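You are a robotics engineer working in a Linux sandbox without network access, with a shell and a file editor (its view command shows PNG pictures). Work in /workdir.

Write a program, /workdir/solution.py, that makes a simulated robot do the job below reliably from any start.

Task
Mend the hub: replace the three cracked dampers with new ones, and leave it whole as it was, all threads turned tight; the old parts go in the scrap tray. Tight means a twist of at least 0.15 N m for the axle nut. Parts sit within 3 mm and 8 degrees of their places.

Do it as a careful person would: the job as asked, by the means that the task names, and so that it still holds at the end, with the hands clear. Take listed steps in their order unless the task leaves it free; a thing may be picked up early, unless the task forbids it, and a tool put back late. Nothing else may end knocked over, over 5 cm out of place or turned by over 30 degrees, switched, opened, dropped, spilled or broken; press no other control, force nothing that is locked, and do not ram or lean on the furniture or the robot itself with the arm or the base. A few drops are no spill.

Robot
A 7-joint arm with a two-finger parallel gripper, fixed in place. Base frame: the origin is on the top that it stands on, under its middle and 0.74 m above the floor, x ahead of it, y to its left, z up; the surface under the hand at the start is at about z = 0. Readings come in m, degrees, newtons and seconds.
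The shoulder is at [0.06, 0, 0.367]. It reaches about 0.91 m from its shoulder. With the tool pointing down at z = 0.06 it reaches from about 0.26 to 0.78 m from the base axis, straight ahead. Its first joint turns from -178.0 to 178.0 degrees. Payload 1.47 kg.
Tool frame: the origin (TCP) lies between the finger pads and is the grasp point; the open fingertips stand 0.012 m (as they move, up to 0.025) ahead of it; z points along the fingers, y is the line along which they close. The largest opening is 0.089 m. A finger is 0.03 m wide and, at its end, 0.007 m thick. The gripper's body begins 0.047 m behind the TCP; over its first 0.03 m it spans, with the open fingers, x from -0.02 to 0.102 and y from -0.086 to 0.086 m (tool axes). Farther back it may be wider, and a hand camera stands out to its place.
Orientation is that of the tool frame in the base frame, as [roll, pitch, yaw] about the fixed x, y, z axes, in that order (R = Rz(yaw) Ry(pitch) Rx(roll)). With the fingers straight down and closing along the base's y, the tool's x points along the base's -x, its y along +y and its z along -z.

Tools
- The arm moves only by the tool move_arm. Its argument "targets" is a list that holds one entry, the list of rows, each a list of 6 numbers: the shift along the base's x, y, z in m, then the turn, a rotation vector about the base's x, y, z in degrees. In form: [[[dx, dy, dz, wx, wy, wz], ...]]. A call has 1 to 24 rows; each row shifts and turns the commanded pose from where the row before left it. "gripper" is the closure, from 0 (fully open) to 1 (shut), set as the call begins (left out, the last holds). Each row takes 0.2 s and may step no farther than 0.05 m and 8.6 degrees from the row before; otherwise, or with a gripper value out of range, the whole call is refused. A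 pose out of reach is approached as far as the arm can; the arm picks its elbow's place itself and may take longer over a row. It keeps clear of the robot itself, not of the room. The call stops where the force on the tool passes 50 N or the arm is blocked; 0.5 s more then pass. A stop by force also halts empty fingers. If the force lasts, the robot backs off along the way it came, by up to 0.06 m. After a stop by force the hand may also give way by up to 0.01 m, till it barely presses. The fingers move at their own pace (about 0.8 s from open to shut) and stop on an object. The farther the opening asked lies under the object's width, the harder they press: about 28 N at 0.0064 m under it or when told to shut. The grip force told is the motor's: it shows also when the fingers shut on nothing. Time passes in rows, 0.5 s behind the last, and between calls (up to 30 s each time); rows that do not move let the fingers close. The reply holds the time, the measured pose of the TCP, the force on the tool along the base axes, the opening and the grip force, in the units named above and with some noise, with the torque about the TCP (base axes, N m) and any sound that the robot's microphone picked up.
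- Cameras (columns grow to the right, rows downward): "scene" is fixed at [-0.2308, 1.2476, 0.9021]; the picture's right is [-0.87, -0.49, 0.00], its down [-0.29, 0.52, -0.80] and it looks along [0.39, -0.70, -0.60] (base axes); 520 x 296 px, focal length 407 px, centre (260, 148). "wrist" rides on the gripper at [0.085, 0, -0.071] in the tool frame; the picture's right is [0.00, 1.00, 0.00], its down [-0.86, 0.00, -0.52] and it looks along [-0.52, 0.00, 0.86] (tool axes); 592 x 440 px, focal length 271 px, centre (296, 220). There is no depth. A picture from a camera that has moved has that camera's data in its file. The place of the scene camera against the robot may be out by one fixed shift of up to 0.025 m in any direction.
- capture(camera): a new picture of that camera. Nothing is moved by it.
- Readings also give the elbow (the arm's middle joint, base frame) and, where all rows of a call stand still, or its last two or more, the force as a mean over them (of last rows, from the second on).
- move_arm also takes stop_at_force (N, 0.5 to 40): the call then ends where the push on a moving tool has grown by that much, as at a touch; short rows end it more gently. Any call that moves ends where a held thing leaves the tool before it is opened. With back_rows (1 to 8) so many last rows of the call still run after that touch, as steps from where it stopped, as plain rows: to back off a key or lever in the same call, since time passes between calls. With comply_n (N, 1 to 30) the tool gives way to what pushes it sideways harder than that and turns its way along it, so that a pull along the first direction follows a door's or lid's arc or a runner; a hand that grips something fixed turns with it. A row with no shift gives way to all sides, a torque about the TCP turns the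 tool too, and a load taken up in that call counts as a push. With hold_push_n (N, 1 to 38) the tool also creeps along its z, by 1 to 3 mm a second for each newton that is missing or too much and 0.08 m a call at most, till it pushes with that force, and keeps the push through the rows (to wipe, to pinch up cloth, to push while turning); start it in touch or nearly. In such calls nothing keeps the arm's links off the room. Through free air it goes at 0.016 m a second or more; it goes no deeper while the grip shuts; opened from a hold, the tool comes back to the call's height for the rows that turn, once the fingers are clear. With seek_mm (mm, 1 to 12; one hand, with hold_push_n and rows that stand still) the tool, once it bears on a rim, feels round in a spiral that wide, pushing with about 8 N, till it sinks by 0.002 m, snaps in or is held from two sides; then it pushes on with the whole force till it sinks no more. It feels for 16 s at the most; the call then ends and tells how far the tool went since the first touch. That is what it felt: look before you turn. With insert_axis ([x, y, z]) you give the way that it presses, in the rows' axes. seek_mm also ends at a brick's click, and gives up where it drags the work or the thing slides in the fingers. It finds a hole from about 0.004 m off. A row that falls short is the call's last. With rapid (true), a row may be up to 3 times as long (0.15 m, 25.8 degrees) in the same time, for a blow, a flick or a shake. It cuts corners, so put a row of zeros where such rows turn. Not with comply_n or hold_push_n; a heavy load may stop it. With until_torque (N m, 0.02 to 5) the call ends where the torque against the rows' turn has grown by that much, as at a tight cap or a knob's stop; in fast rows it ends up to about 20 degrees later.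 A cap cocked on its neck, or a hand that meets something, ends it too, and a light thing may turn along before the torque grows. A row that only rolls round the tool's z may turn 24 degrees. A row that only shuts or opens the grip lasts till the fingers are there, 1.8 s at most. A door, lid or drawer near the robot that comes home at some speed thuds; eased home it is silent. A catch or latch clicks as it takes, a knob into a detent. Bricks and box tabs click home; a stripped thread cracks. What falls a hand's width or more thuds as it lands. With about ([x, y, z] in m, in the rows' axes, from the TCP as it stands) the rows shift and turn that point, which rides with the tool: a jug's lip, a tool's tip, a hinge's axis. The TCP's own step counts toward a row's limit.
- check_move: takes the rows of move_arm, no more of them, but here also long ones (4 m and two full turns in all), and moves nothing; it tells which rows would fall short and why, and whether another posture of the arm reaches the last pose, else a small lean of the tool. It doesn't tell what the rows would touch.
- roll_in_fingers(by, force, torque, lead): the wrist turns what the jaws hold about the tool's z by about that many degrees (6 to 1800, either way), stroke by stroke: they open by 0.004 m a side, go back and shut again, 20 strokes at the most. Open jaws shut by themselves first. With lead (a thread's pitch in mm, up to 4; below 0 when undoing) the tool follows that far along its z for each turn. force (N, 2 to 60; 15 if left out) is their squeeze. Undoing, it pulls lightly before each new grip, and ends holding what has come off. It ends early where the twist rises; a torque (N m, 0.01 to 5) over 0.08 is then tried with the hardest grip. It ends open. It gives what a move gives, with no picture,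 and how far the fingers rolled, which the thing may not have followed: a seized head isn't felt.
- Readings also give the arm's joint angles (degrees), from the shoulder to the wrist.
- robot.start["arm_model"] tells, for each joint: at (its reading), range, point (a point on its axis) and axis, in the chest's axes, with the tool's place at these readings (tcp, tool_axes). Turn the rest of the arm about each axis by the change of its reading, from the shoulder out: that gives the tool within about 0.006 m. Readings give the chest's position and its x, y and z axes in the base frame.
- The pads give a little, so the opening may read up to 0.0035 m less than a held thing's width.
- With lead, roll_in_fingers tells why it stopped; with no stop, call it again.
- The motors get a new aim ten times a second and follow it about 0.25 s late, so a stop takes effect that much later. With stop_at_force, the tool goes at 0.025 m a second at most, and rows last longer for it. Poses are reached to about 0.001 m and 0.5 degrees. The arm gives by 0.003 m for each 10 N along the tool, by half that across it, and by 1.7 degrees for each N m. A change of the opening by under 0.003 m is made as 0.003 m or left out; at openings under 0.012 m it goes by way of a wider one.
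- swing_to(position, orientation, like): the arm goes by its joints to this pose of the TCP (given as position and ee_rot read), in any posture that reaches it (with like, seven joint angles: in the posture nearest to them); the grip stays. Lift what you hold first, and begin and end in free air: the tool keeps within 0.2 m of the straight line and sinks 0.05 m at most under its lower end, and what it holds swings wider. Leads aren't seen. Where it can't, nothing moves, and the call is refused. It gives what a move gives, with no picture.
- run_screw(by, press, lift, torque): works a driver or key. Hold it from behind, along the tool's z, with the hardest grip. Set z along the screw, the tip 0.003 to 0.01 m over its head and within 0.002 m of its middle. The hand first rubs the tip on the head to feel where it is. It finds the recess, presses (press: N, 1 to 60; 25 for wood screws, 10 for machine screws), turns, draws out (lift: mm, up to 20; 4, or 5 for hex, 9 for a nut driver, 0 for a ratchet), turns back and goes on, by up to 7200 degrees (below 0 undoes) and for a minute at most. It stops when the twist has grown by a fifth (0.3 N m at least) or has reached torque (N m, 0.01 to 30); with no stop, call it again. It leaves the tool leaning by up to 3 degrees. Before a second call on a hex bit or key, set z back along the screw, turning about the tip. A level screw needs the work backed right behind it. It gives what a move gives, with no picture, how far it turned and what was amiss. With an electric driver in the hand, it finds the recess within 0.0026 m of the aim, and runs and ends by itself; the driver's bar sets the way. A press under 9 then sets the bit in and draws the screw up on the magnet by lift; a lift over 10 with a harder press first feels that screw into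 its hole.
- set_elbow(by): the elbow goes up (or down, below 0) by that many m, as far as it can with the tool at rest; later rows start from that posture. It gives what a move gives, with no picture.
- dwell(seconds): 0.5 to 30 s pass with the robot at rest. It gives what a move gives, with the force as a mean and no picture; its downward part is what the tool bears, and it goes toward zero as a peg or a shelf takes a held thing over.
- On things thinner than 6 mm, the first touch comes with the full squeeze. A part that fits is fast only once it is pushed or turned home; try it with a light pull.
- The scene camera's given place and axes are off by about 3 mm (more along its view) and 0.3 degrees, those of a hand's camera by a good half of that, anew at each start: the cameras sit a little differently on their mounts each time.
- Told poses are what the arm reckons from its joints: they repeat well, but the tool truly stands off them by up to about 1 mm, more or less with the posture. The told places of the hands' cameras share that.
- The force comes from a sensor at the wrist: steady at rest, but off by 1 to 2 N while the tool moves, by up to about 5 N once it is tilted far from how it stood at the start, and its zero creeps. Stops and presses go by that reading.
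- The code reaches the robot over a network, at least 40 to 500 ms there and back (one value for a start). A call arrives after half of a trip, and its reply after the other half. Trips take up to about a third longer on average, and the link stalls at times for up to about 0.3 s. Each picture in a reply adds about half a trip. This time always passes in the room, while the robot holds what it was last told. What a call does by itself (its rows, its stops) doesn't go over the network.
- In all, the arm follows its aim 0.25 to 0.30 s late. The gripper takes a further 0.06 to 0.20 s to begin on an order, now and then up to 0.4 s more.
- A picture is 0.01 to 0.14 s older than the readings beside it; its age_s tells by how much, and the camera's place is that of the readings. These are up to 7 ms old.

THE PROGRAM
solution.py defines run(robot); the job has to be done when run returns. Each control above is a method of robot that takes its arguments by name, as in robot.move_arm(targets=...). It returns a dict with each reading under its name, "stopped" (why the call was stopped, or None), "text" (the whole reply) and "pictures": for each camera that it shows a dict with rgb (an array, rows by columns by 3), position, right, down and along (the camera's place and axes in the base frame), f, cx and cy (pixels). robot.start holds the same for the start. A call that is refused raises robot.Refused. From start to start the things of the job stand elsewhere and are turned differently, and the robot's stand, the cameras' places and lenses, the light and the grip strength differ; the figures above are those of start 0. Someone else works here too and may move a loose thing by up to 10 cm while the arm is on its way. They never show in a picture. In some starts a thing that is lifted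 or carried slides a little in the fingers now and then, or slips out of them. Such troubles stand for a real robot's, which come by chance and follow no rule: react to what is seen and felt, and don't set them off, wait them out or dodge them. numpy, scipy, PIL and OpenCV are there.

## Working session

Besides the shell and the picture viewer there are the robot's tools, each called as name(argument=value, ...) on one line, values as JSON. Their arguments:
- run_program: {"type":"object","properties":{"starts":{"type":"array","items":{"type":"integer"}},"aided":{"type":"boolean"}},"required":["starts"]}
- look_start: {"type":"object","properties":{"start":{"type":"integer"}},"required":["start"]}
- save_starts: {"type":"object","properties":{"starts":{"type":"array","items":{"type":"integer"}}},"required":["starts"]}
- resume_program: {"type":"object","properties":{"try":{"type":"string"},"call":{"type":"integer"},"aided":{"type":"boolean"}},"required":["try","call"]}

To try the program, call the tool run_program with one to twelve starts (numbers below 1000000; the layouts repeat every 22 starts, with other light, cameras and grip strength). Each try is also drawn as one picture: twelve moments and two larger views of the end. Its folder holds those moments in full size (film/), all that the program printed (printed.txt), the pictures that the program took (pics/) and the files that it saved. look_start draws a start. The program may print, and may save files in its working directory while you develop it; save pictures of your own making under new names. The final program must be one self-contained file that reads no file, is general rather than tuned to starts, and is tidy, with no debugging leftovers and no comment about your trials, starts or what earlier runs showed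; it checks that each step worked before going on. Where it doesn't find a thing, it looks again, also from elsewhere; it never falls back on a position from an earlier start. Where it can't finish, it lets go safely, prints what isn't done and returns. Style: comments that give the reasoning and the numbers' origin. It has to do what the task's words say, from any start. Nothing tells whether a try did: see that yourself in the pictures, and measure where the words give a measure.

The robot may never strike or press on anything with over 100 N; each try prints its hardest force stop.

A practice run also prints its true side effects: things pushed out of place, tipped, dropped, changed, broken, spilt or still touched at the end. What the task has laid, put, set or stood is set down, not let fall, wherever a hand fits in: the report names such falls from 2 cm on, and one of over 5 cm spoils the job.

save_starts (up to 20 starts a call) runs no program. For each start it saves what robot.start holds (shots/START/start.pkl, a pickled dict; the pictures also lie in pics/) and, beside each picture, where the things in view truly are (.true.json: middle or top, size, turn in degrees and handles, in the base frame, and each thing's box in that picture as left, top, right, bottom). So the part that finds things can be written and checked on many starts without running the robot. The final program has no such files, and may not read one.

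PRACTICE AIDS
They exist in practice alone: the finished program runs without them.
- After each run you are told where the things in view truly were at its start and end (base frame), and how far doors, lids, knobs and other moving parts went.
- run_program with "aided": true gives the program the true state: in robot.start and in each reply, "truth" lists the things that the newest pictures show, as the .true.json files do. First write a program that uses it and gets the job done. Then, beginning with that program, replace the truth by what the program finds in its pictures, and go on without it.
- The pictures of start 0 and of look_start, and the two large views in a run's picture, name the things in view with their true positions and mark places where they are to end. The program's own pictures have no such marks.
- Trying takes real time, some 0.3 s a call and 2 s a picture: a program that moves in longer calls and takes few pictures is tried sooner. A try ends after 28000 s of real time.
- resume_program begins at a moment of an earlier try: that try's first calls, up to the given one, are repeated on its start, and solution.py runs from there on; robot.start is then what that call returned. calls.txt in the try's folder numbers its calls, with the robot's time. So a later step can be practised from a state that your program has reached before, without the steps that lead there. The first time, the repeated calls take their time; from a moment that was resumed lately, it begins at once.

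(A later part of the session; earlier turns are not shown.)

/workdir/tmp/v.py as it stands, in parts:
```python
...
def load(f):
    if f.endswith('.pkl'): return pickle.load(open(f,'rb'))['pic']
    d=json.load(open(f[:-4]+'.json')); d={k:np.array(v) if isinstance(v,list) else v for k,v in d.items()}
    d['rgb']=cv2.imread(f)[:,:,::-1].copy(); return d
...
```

View /workdir/tmp/a.png

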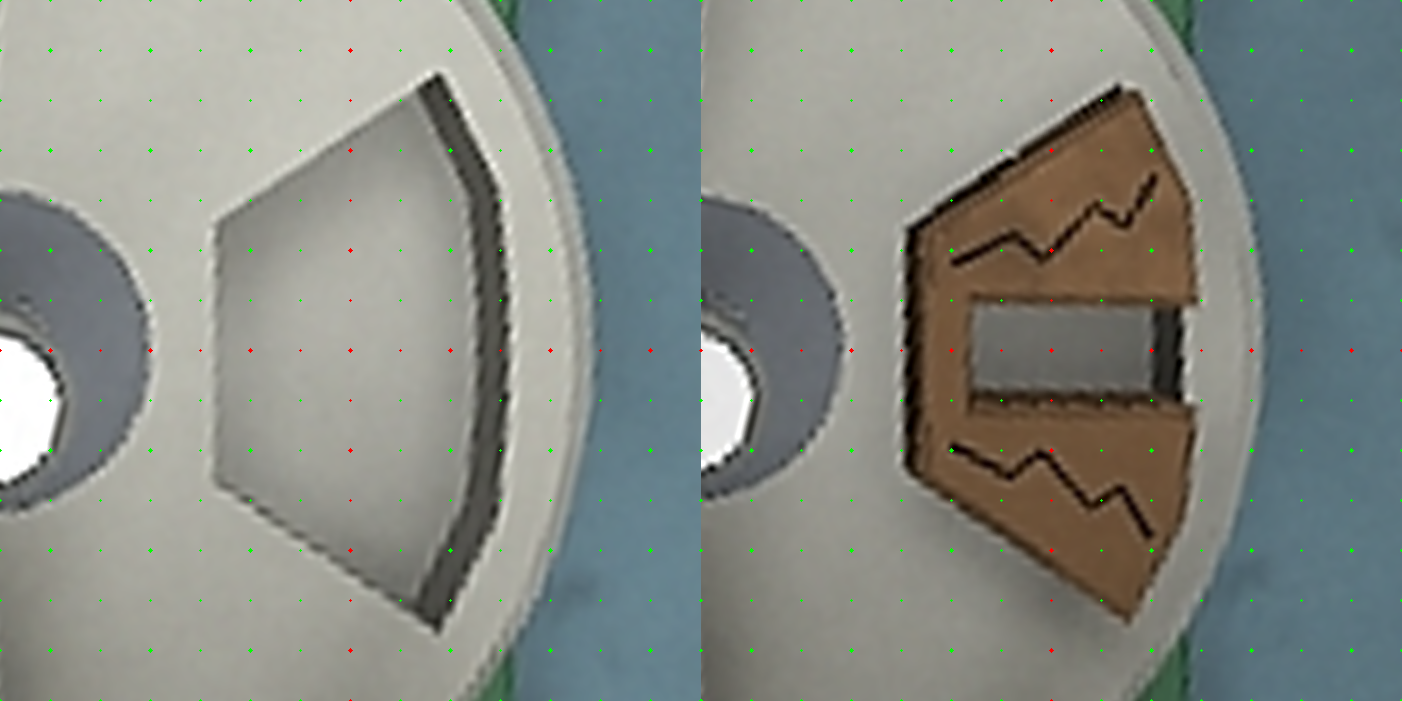

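View /workdir/tmp/b.png

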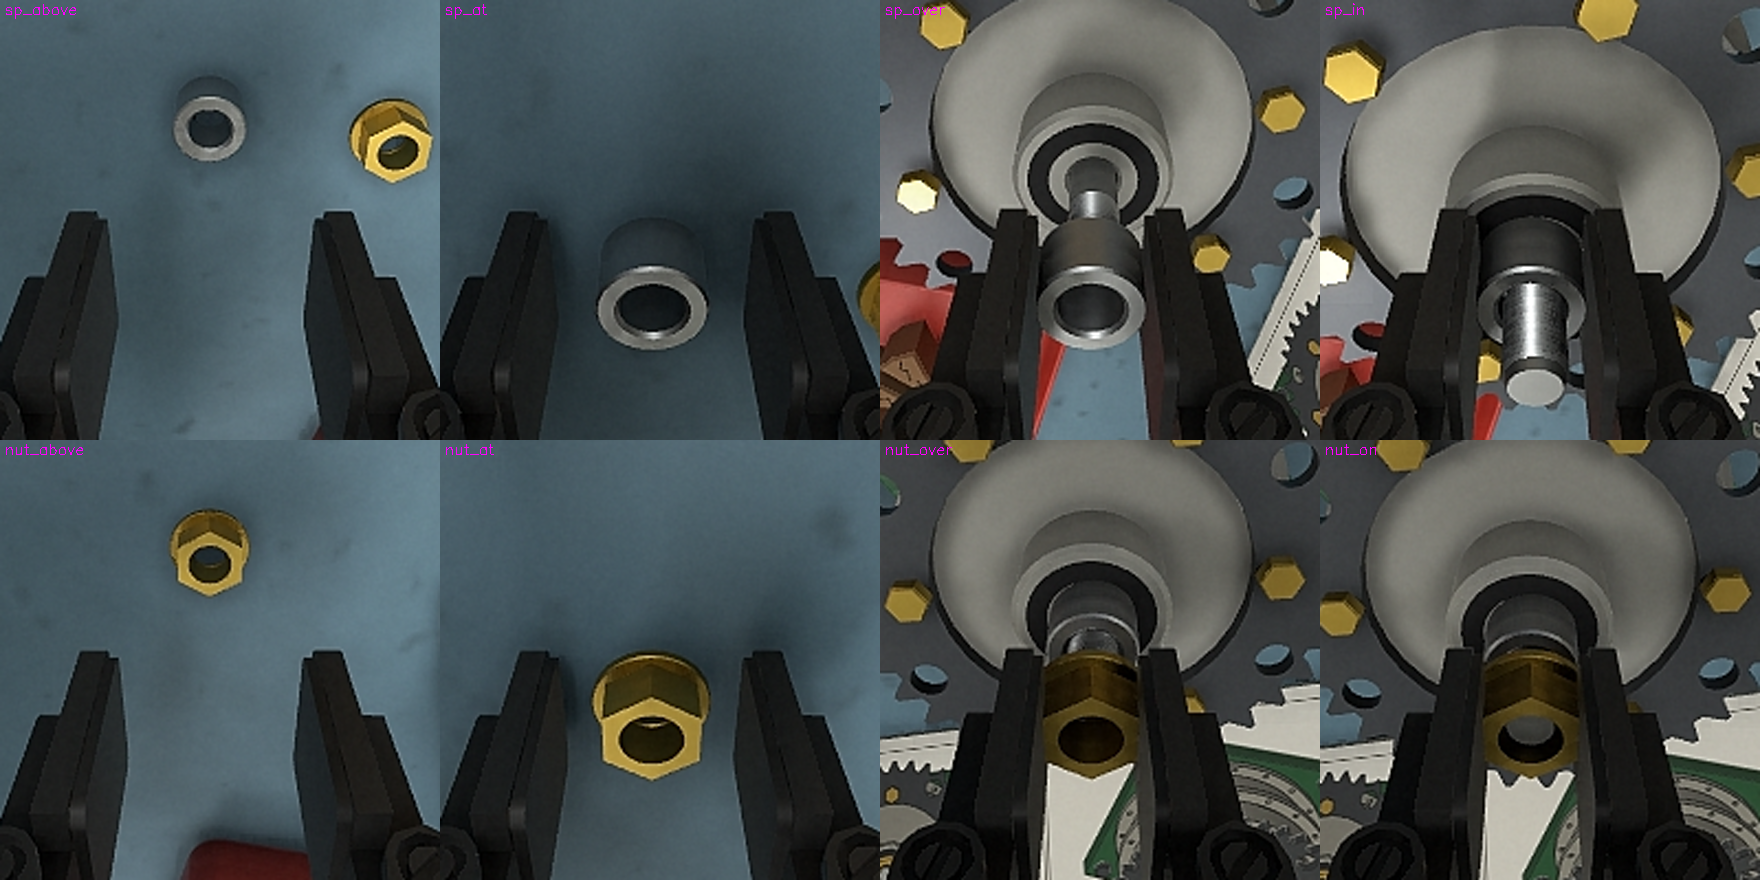

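```bash
cd /workdir && ls && ls runs && cat lib0.py lib1.py main0.py && cat tmp/v.py tmp/grid.py tmp/p.sh
```

```text
lib0.py
lib1.py
main0.py
pics
runs
shots
solution.py
start0
tmp
002_start1
004_start0
005_start0
006_start0
007_start0
008_start0
009_start0
010_start0
011_start0
012_start0
013_start10
013_start14
013_start2
013_start8
import numpy as np, cv2, pickle, json
from scipy.spatial.transform import Rotation as Rot
def Rof(r): return Rot.from_euler('xyz', r['ee_rot'], degrees=True).as_matrix()
def Rz(d): return Rot.from_euler('z', d, degrees=True).as_matrix()
def Ry(d): return Rot.from_euler('y', d, degrees=True).as_matrix()
DOWN=np.diag([-1.,1,-1])
CAMP=np.array([0.085,0,-0.071]); CAMA=np.array([-0.5152,0,0.8571])
class Arm:
    def __init__(s,robot):
        s.r=robot; s.last=robot.start; s.p=np.array(robot.start['position']); s.R=Rof(robot.start); s.n=0
    def show(s,tag,r):
        print('>>',tag,'|',r['text'].replace('\n',' | '))
    def go(s,p=None,R=None,step=0.045,rstep=8,tag='',**kw):
        p=s.p if p is None else np.array(p,float); R=s.R if R is None else R
        d=p-s.p; w=Rot.from_matrix(R@s.R.T).as_rotvec(degrees=True)
        n=max(1,int(np.ceil(max(np.linalg.norm(d)/step,np.linalg.norm(w)/rstep))))
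        row=[float(x) for x in np.r_[d,w]/n]
        while n>0:
            k=min(n,24); n-=k
            r=s.r.move_arm(targets=[[row]*k],**kw); s.last=r
            if r['stopped']:
                s.p=np.array(r['position']); s.R=Rof(r); s.show(tag,r); return r
        s.p=p; s.R=R; s.show(tag,r)
        return r
    def grip(s,w,n=5,tag='grip'):
        r=s.r.move_arm(targets=[[[0]*6]*n],gripper=float(np.clip(1-w/0.089,0,1))); s.last=r; s.show(tag,r); return r
    def snap(s,name,cam='wrist'):
        r=s.r.capture(camera=cam)
        pic=r['pictures'][cam]
        pickle.dump({'pic':pic,'r':{k:v for k,v in r.items() if k not in('pictures',)}},open(name+'.pkl','wb'))
        cv2.imwrite(name+'.png',pic['rgb'][:,:,::-1])
        return r
    def look(s,target,dist,yaw,tilt,name):
        # camera looks at target from dist; tilt = angle of the view from straight down
        R=Rz(yaw)@Ry(-(tilt-31.0))@DOWN
        a=R@CAMA
        p=np.array(target)-a*dist-R@CAMP
        s.go(p,R,tag=name); return s.snap(name)
class Kin:
    def __init__(s,start):
        m=start['arm_model']; s.q0=np.array(m['at']); s.lim=np.array(m['range'])
        o=np.array(start['chest position']); s.P=np.array(m['point'])+o; s.A=np.array(m['axis']); s.A/=np.linalg.norm(s.A,axis=1)[:,None]
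        s.tcp=np.array(m['tcp'])+o; s.R0=Rot.from_matrix(np.array(m['tool_axes']).T).as_matrix()
    def fk(s,q):
        R=np.eye(3); t=np.zeros(3); P=[];A=[]
        for i in range(7):
            P.append(R@s.P[i]+t); A.append(R@s.A[i])
            Ri=cv2.Rodrigues(s.A[i]*np.radians(q[i]-s.q0[i]))[0]
            t=t+R@(s.P[i]-Ri@s.P[i]); R=R@Ri
        return R@s.tcp+t,R@s.R0,np.array(P),np.array(A)
    def ik(s,p,R):
        az=np.degrees(np.arctan2(p[1],p[0]-0.06))
        x=R[:,0]; j7=(az-np.degrees(np.arctan2(x[1],x[0]))+180)%360-180
        q=np.array([az,20,0,100,0,60,j7],float)
        for it in range(60):
            pp,RR,P,A=s.fk(q)
            e=np.r_[p-pp,0.3*cv2.Rodrigues(R@RR.T)[0].ravel()]
            if np.linalg.norm(e)<1e-4: break
            J=np.vstack([np.cross(A,pp-P).T,0.3*A.T]); J[:,2]=0
            q+=np.clip(np.degrees(J.T@np.linalg.solve(J@J.T+1e-4*np.eye(6),e)),-15,15)
            q=np.clip(q,s.lim[:,0],s.lim[:,1])
        return q,np.linalg.norm(e)
def down(yaw): return Rz(yaw+180)@DOWN   # yaw = heading of the tool's x (the camera's side)
def swing(a,p,R):
    k=Kin(a.r.start) if not hasattr(a,'k') else a.k
    q,e=k.ik(np.array(p),R)
    r=a.r.swing_to(position=list(map(float,p)),orientation=list(map(float,Rot.from_matrix(R).as_euler('xyz',degrees=True))),like=list(map(float,q)))
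    a.p=np.array(r['position']); a.R=Rof(r); a.show('swing %s %.4f'%(q.round(),e),r)
    return r
def sync(a,r,tag=''):
    a.p=np.array(r['position']); a.R=Rof(r); a.show(tag,r); return r
def short(s,tag,r):
    t=[l for l in r['text'].split('\n') if not l.startswith(('chest','elbow','joints allow'))]
    print('>>',tag,'|',' | '.join(t))
Arm.show=short
def tr(r,*names):
    for t in r.get('truth',[]):
        if any(n in t['name'] for n in names): print('    T',t['name'],t.get('centre'),'yaw',t.get('yaw'),'tilt',t.get('tilt'),t.get('foot_top_z'))
def U(yaw): return np.array([np.cos(np.radians(yaw)),np.sin(np.radians(yaw)),0])
def turn(a,deg,dz,tag,**kw):
    n=int(np.ceil(abs(deg)/24))
    r=a.r.move_arm(targets=[[[0,0,dz/n,0,0,deg/n]]*n],**kw)
    a.p=a.p+[0,0,dz]; a.R=Rz(deg)@a.R; a.show(tag,r)
    if r['stopped']: a.p=np.array(r['position']); a.R=Rof(r)
    return r
def fine(a,p,R,n=3):
    for i in range(n):
        r=a.last
        d=np.array(p)-r['position']; w=Rot.from_matrix(R@Rof(r).T).as_rotvec(degrees=True)
        print('   err mm',(d*1000).round(1),w.round(2))
        if np.linalg.norm(d)<0.0002 and np.linalg.norm(w)<0.15: break
        a.last=a.r.move_arm(targets=[[[float(x) for x in np.r_[d,w]]]])
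    a.p=np.array(p); a.R=R
def snap2(a,name):
    r=a.r.capture(camera='wrist'); pic=r['pictures']['wrist']
    pickle.dump({'pic':pic,'r':{k:v for k,v in r.items() if k not in('pictures',)}},open(name+'.pkl','wb'))
    for t in r['truth']:
        if 'centre' in t: a.T[(t['name'],tuple(t['centre']))]=t
    return r
def tilt(head,out,az): return Rot.from_rotvec(-out*U(az+90),degrees=True).as_matrix()@down(head)
def run(robot):
    a=Arm(robot); a.T={}; Arm.show=lambda s,t,r: print(t,r['t'],r['position'],r['joint angles'],r['stopped'],[l for l in r['text'].split('\n') if 'reach' in l])
    S=np.array([0.06,0,0])
    hubt=[t for t in robot.start['truth'] if t['name']=='rear hub'][0]
    hub=np.array(hubt['centre'])*[1,1,0]
    az=np.degrees(np.arctan2(hub[1],hub[0]-0.06))
    a.go(a.p*[1,1,0]+[0,0,0.45])
    swing(a,S+U(az)*0.40+[0,0,0.5],tilt(az,20,az)); snap2(a,'s0')
    for i,(d,r,t) in enumerate([(-35,0.42,35),(0,0.52,42),(35,0.42,35)]):
        a.go(S+U(az+d)*r+[0,0,0.5],tilt(az+d,t,az+d)); snap2(a,'s%d'%(i+1))
    a.go(hub+[0,0,0.3],down(az)); snap2(a,'h0')
    a.show('elbow',robot.set_elbow(by=0.3))
    a.go(hub+[0,0,0.19],down(az-120)); snap2(a,'h1')
    turn(a,120,0,'turn'); snap2(a,'h2')
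    turn(a,120,0,'turn'); snap2(a,'h3')
    a.go(hub+[0,0,0.145]); snap2(a,'h4')
    turn(a,-180,0,'turn'); snap2(a,'h5')
    a.go(hub+[0,0,0.25],down(az))
    ds=[t for t in a.T.values() if t['name']=='new damper']
    for i,t in enumerate(ds):
        c=np.array(t['centre']); azd=np.degrees(np.arctan2(c[1],c[0]-0.06))
        for j,(o,dist) in enumerate([(55,0.26),(28,0.24)]):
            R=tilt(azd,o,azd); v=R@np.array([-0.33,0,0.94])
            a.go(c-v*dist-R@CAMP,R); snap2(a,'d%d%d'%(i,j))
    pickle.dump(a.T,open('truth.pk','wb'))
import numpy as np, cv2, pickle, json
def load(f):
    if f.endswith('.pkl'): return pickle.load(open(f,'rb'))['pic']
    d=json.load(open(f[:-4]+'.json')); d={k:np.array(v) if isinstance(v,list) else v for k,v in d.items()}
    d['rgb']=cv2.imread(f)[:,:,::-1].copy(); return d
def proj(c,P):
    d=np.asarray(P)-c['position']; z=d@c['along']
    return np.stack([c['cx']+c['f']*(d@c['right'])/z, c['cy']+c['f']*(d@c['down'])/z],-1)
def rect(c,ctr,yaw,half,res,grid=0.005):
    n=int(round(half/res)); g=np.arange(-n,n+1)*res
    X,Y=np.meshgrid(g,-g); cs,sn=np.cos(np.radians(yaw)),np.sin(np.radians(yaw))
    P=np.stack([ctr[0]+cs*X-sn*Y,ctr[1]+sn*X+cs*Y,np.full_like(X,ctr[2])],-1)
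    uv=proj(c,P).astype('f4')-0.5
    im=cv2.remap(c['rgb'],uv[...,0],uv[...,1],cv2.INTER_CUBIC)[:,:,::-1].copy()
    if grid:
        for k in range(-int(half/grid),int(half/grid)+1):
            for l in range(-int(half/grid),int(half/grid)+1):
                cv2.circle(im,(n+int(round(k*grid/res)),n+int(round(l*grid/res))),2 if k%2==0 and l%2==0 else 1,(0,255,0) if k and l else (0,0,255),-1)
    return im
import sys, cv2, numpy as np
out=sys.argv[1]; cols=int(sys.argv[2]); sc=float(sys.argv[3]); crop=None
files=sys.argv[4:]
if files[0].startswith('crop='):
    crop=[int(x) for x in files[0][5:].split(',')]; files=files[1:]
ims=[]
for f in files:
    im=cv2.imread(f)
    if crop: im=im[crop[1]:crop[3],crop[0]:crop[2]]
    im=cv2.resize(im,None,fx=sc,fy=sc,interpolation=cv2.INTER_CUBIC if sc>1 else cv2.INTER_AREA)
    cv2.putText(im,f.split('/')[-1][:-4],(4,14),0,0.5,(255,0,255),1)
    ims.append(im)
h=max(i.shape[0] for i in ims); w=max(i.shape[1] for i in ims)
ims=[cv2.copyMakeBorder(i,0,h-i.shape[0],0,w-i.shape[1],0) for i in ims]
while len(ims)%cols: ims.append(np.zeros_like(ims[0]))
cv2.imwrite(out,np.vstack([np.hstack(ims[i:i+cols]) for i in range(0,len(ims),cols)]))
#!/bin/bash
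# compact view of a run's printed.txt
R=${1:-$(ls -d /workdir/runs/*/ | tail -1)}
grep -v '^>>  |' $R/printed.txt | sed 's/| ee_rot[^|]*//; s/position/p/; s/| joint angles[^|]*//; s/grip_width/w/; s/finger_force/ff/; s/mean force/mf/; s/the force on the tool changed by as much.*/TOUCH/' | cut -c1-220
```

```bash
cd /workdir && ls runs/013_start2 runs/013_start2/pics runs/012* | head -150; cat shots/0/*.true.json | head -c 5000; ls shots/0 shots/0/pics
```

```text
runs/012_start0:
calls.txt
film
film.png
nut_above.pkl
nut_above.png
nut_at.pkl
nut_at.png
nut_m0.pkl
nut_m0.png
nut_m1.pkl
nut_m1.png
nut_m2.pkl
nut_m2.png
nut_m3.pkl
nut_m3.png
nut_on.pkl
nut_on.png
nut_over.pkl
nut_over.png
nut_t0.pkl
nut_t0.png
nut_t1.pkl
nut_t1.png
nut_t2.pkl
nut_t2.png
nut_t3.pkl
nut_t3.png
nut_t4.pkl
nut_t4.png
nut_t5.pkl
nut_t5.png
nut_t6.pkl
nut_t6.png
nut_t7.pkl
nut_t7.png
nut_t8.pkl
nut_t8.png
nut_t9.pkl
nut_t9.png
pics
printed.txt
solution.py
sp_above.pkl
sp_above.png
sp_at.pkl
sp_at.png
sp_in.pkl
sp_in.png
sp_over.pkl
sp_over.png

runs/013_start2:
calls.txt
d00.pkl
d01.pkl
d10.pkl
d11.pkl
d20.pkl
d21.pkl
film
film.png
h0.pkl
h1.pkl
h2.pkl
h3.pkl
h4.pkl
h5.pkl
pics
printed.txt
s0.pkl
s1.pkl
s2.pkl
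s3.pkl
solution.py
truth.pk

runs/013_start2/pics:
000_scene.json
000_scene.png
000_wrist.json
000_wrist.png
003_wrist.json
003_wrist.png
006_wrist.json
006_wrist.png
008_wrist.json
008_wrist.png
010_wrist.json
010_wrist.png
013_wrist.json
013_wrist.png
017_wrist.json
017_wrist.png
019_wrist.json
019_wrist.png
021_wrist.json
021_wrist.png
024_wrist.json
024_wrist.png
026_wrist.json
026_wrist.png
030_wrist.json
030_wrist.png
032_wrist.json
032_wrist.png
035_wrist.json
035_wrist.png
037_wrist.json
037_wrist.png
039_wrist.json
039_wrist.png
042_wrist.json
042_wrist.png
shots/0:
pics
start.pkl

shots/0/pics:
000_scene.json
000_scene.png
000_scene.true.json
000_wrist.json
000_wrist.png
000_wrist.true.jsoncat: 'shots/0/*.true.json': No such file or directory
```

```bash
cd /workdir && for s in 2 8 10 14; do python3 tmp/grid.py tmp/g$s.png 3 1.0 $(ls runs/013_start$s/pics/*wrist.png | sed -n 2,7p); python3 tmp/grid.py tmp/h$s.png 3 1.0 $(ls runs/013_start$s/pics/*wrist.png | sed -n 9,17p); done; python3 - <<'E'
import pickle
for s in (2,8,10,14):
    T=pickle.load(open(f'/workdir/runs/013_start{s}/truth.pk','rb'))
    print(s)
    for k,t in T.items(): print('  ',{a:b for a,b in t.items() if a not in('box',)})
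E
```

```text
2
   {'name': 'rear hub', 'centre': [0.508, 0.149, 0.066], 'size': [0.13, 0.13, 0.131], 'yaw': -133.0, 'tilt': 0, 'foot_top_z': [0.0, 0.131]}
   {'name': 'rear sprocket', 'centre': [0.508, 0.149, 0.077], 'size': [0.149, 0.147, 0.042], 'yaw': -43.0, 'tilt': 0, 'foot_top_z': [0.056, 0.098]}
   {'name': 'spacer collar', 'centre': [0.508, 0.149, 0.106], 'size': [0.022, 0.022, 0.016], 'yaw': -133.0, 'tilt': 0, 'foot_top_z': [0.098, 0.114]}
   {'name': 'new damper', 'centre': [0.651, 0.229, 0.021], 'size': [0.028, 0.054, 0.024], 'yaw': -66.0, 'tilt': 0, 'foot_top_z': [0.009, 0.033]}
   {'name': 'new damper', 'centre': [0.701, 0.184, 0.021], 'size': [0.028, 0.054, 0.024], 'yaw': -57.0, 'tilt': 0, 'foot_top_z': [0.009, 0.033]}
   {'name': 'new damper', 'centre': [0.844, 0.262, 0.014], 'size': [0.028, 0.054, 0.024], 'yaw': -141.0, 'tilt': 90, 'foot_top_z': [0.0, 0.028]}
   {'name': 'axle nut', 'centre': [0.508, 0.149, 0.12], 'size': [0.025, 0.025, 0.013], 'yaw': -133.0, 'tilt': 0, 'foot_top_z': [0.114, 0.127]}
   {'name': 'leaflet', 'centre': [0.704, -0.038, 0.133], 'size': [0.42, 0.193, 0.265], 'yaw': -138.0, 'tilt': 0, 'foot_top_z': [0.0, 0.265]}
   {'name': 'scrap tray', 'centre': [0.361, 0.001, 0.018], 'size': [0.2, 0.16, 0.035], 'yaw': -137.0, 'tilt': 0, 'foot_top_z': [0.0, 0.035]}
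   {'name': 'parts board', 'centre': [0.689, 0.293, 0.005], 'size': [0.22, 0.22, 0.009], 'yaw': -130.0, 'tilt': 0, 'foot_top_z': [0.0, 0.009]}
   {'name': 'duster', 'centre': [0.86, 0.493, 0.019], 'corners': [[0.812, 0.565, 0.012], [0.791, 0.414, 0.003], [0.956, 0.443, 0.028], [0.884, 0.577, 0.016]], 'top_z': 0.051, 'own_corners': [[0.849, 0.587, 0.029], [0.848, 0.512, 0.001], [0.79, 0.482, 0.001], [0.963, 0.494, 0.001]], 'lies_open': 0.28}
8
   {'name': 'rear hub', 'centre': [0.266, 0.447, 0.066], 'size': [0.13, 0.13, 0.131], 'yaw': -95.0, 'tilt': 0, 'foot_top_z': [0.0, 0.131]}
   {'name': 'rear sprocket', 'centre': [0.266, 0.447, 0.077], 'size': [0.149, 0.147, 0.042], 'yaw': -5.0, 'tilt': 0, 'foot_top_z': [0.056, 0.098]}
   {'name': 'spacer collar', 'centre': [0.266, 0.447, 0.106], 'size': [0.022, 0.022, 0.016], 'yaw': -95.0, 'tilt': 0, 'foot_top_z': [0.098, 0.114]}
   {'name': 'new damper', 'centre': [0.368, 0.718, 0.014], 'size': [0.028, 0.054, 0.024], 'yaw': 112.0, 'tilt': 90, 'foot_top_z': [0.0, 0.028]}
   {'name': 'new damper', 'centre': [0.213, 0.721, 0.021], 'size': [0.028, 0.054, 0.024], 'yaw': -83.0, 'tilt': 0, 'foot_top_z': [0.009, 0.033]}
   {'name': 'new damper', 'centre': [0.264, 0.655, 0.021], 'size': [0.028, 0.054, 0.024], 'yaw': -33.0, 'tilt': 0, 'foot_top_z': [0.009, 0.033]}
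   {'name': 'axle nut', 'centre': [0.266, 0.447, 0.12], 'size': [0.025, 0.025, 0.013], 'yaw': -95.0, 'tilt': 0, 'foot_top_z': [0.114, 0.127]}
   {'name': 'leaflet', 'centre': [0.465, 0.325, 0.133], 'size': [0.42, 0.193, 0.265], 'yaw': -91.0, 'tilt': 0, 'foot_top_z': [0.0, 0.265]}
   {'name': 'scrap tray', 'centre': [0.218, 0.26, 0.018], 'size': [0.2, 0.16, 0.035], 'yaw': -89.0, 'tilt': 0, 'foot_top_z': [0.0, 0.035]}
   {'name': 'parts board', 'centre': [0.233, 0.649, 0.005], 'size': [0.22, 0.22, 0.009], 'yaw': -88.0, 'tilt': 0, 'foot_top_z': [0.0, 0.009]}
   {'name': 'duster', 'centre': [0.209, 0.907, 0.019], 'corners': [[0.124, 0.924, 0.012], [0.217, 0.802, 0.003], [0.313, 0.939, 0.028], [0.167, 0.983, 0.016]], 'top_z': 0.051, 'own_corners': [[0.134, 0.965, 0.029], [0.187, 0.912, 0.001], [0.167, 0.849, 0.001], [0.281, 0.98, 0.001]], 'lies_open': 0.28}
10
   {'name': 'rear hub', 'centre': [0.191, -0.486, 0.066], 'size': [0.13, 0.13, 0.131], 'yaw': 165.0, 'tilt': 0, 'foot_top_z': [0.0, 0.131]}
   {'name': 'rear sprocket', 'centre': [0.191, -0.486, 0.077], 'size': [0.149, 0.147, 0.042], 'yaw': -105.0, 'tilt': 0, 'foot_top_z': [0.056, 0.098]}
   {'name': 'spacer collar', 'centre': [0.191, -0.486, 0.106], 'size': [0.022, 0.022, 0.016], 'yaw': 165.0, 'tilt': 0, 'foot_top_z': [0.098, 0.114]}
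   {'name': 'new damper', 'centre': [0.313, -0.635, 0.021], 'size': [0.028, 0.054, 0.024], 'yaw': 115.0, 'tilt': 0, 'foot_top_z': [0.009, 0.033]}
   {'name': 'new damper', 'centre': [0.343, -0.756, 0.021], 'size': [0.028, 0.054, 0.024], 'yaw': 159.0, 'tilt': 0, 'foot_top_z': [0.009, 0.033]}
   {'name': 'new damper', 'centre': [0.151, -0.687, 0.018], 'size': [0.028, 0.054, 0.024], 'yaw': 76.0, 'tilt': 17, 'foot_top_z': [-0.002, 0.038]}
   {'name': 'axle nut', 'centre': [0.191, -0.486, 0.12], 'size': [0.025, 0.025, 0.013], 'yaw': 165.0, 'tilt': 0, 'foot_top_z': [0.114, 0.127]}
   {'name': 'scrap tray', 'centre': [0.002, -0.36, 0.018], 'size': [0.2, 0.16, 0.035], 'yaw': 137.0, 'tilt': 0, 'foot_top_z': [0.0, 0.035]}
   {'name': 'parts board', 'centre': [0.302, -0.716, 0.005], 'size': [0.22, 0.22, 0.009], 'yaw': 131.0, 'tilt': 0, 'foot_top_z': [0.0, 0.009]}
   {'name': 'leaflet', 'centre': [-0.04, -0.749, 0.133], 'size': [0.42, 0.193, 0.265], 'yaw': 137.0, 'tilt': 0, 'foot_top_z': [0.0, 0.265]}
   {'name': 'duster', 'centre': [0.494, -0.859, 0.019], 'corners': [[0.566, -0.812, 0.012], [0.415, -0.791, 0.003], [0.443, -0.956, 0.028], [0.577, -0.884, 0.016]], 'top_z': 0.051, 'own_corners': [[0.588, -0.848, 0.029], [0.513, -0.847, 0.001], [0.483, -0.789, 0.001], [0.495, -0.962, 0.001]], 'lies_open': 0.28}
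14
   {'name': 'rear hub', 'centre': [0.239, 0.482, 0.066], 'size': [0.13, 0.13, 0.131], 'yaw': -65.0, 'tilt': 0, 'foot_top_z': [0.0, 0.131]}
   {'name': 'rear sprocket', 'centre': [0.239, 0.482, 0.077], 'size': [0.149, 0.147, 0.042], 'yaw': 25.0, 'tilt': 0, 'foot_top_z': [0.056, 0.098]}
   {'name': 'new damper', 'centre': [0.298, 0.655, 0.021], 'size': [0.028, 0.054, 0.024], 'yaw': -122.0, 'tilt': 0, 'foot_top_z': [0.009, 0.033]}
   {'name': 'new damper', 'centre': [0.278, 0.727, 0.021], 'size': [0.028, 0.054, 0.024], 'yaw': 132.0, 'tilt': 0, 'foot_top_z': [0.009, 0.033]}
   {'name': 'new damper', 'centre': [0.397, 0.62, 0.02], 'size': [0.028, 0.054, 0.024], 'yaw': 173.0, 'tilt': 19, 'foot_top_z': [-0.002, 0.041]}
   {'name': 'axle nut', 'centre': [0.239, 0.482, 0.12], 'size': [0.025, 0.025, 0.013], 'yaw': -65.0, 'tilt': 0, 'foot_top_z': [0.114, 0.127]}
   {'name': 'spacer collar', 'centre': [0.239, 0.482, 0.106], 'size': [0.022, 0.022, 0.016], 'yaw': -65.0, 'tilt': 0, 'foot_top_z': [0.098, 0.114]}
   {'name': 'scrap tray', 'centre': [0.273, 0.265, 0.018], 'size': [0.2, 0.16, 0.035], 'yaw': -91.0, 'tilt': 0, 'foot_top_z': [0.0, 0.035]}
   {'name': 'leaflet', 'centre': [0.572, 0.457, 0.133], 'size': [0.42, 0.193, 0.265], 'yaw': -91.0, 'tilt': 0, 'foot_top_z': [0.0, 0.265]}
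   {'name': 'parts board', 'centre': [0.304, 0.733, 0.005], 'size': [0.22, 0.22, 0.009], 'yaw': -91.0, 'tilt': 0, 'foot_top_z': [0.0, 0.009]}
   {'name': 'duster', 'centre': [0.259, 0.957, 0.019], 'corners': [[0.174, 0.974, 0.012], [0.266, 0.853, 0.003], [0.363, 0.989, 0.028], [0.217, 1.033, 0.016]], 'top_z': 0.051, 'own_corners': [[0.184, 1.015, 0.029], [0.237, 0.962, 0.001], [0.217, 0.899, 0.001], [0.33, 1.031, 0.001]], 'lies_open': 0.28}
   {'name': 'cracked damper', 'centre': [0.273, 0.497, 0.058], 'size': [0.028, 0.054, 0.024], 'yaw': 25.0, 'tilt': 0, 'foot_top_z': [0.046, 0.07]}
```

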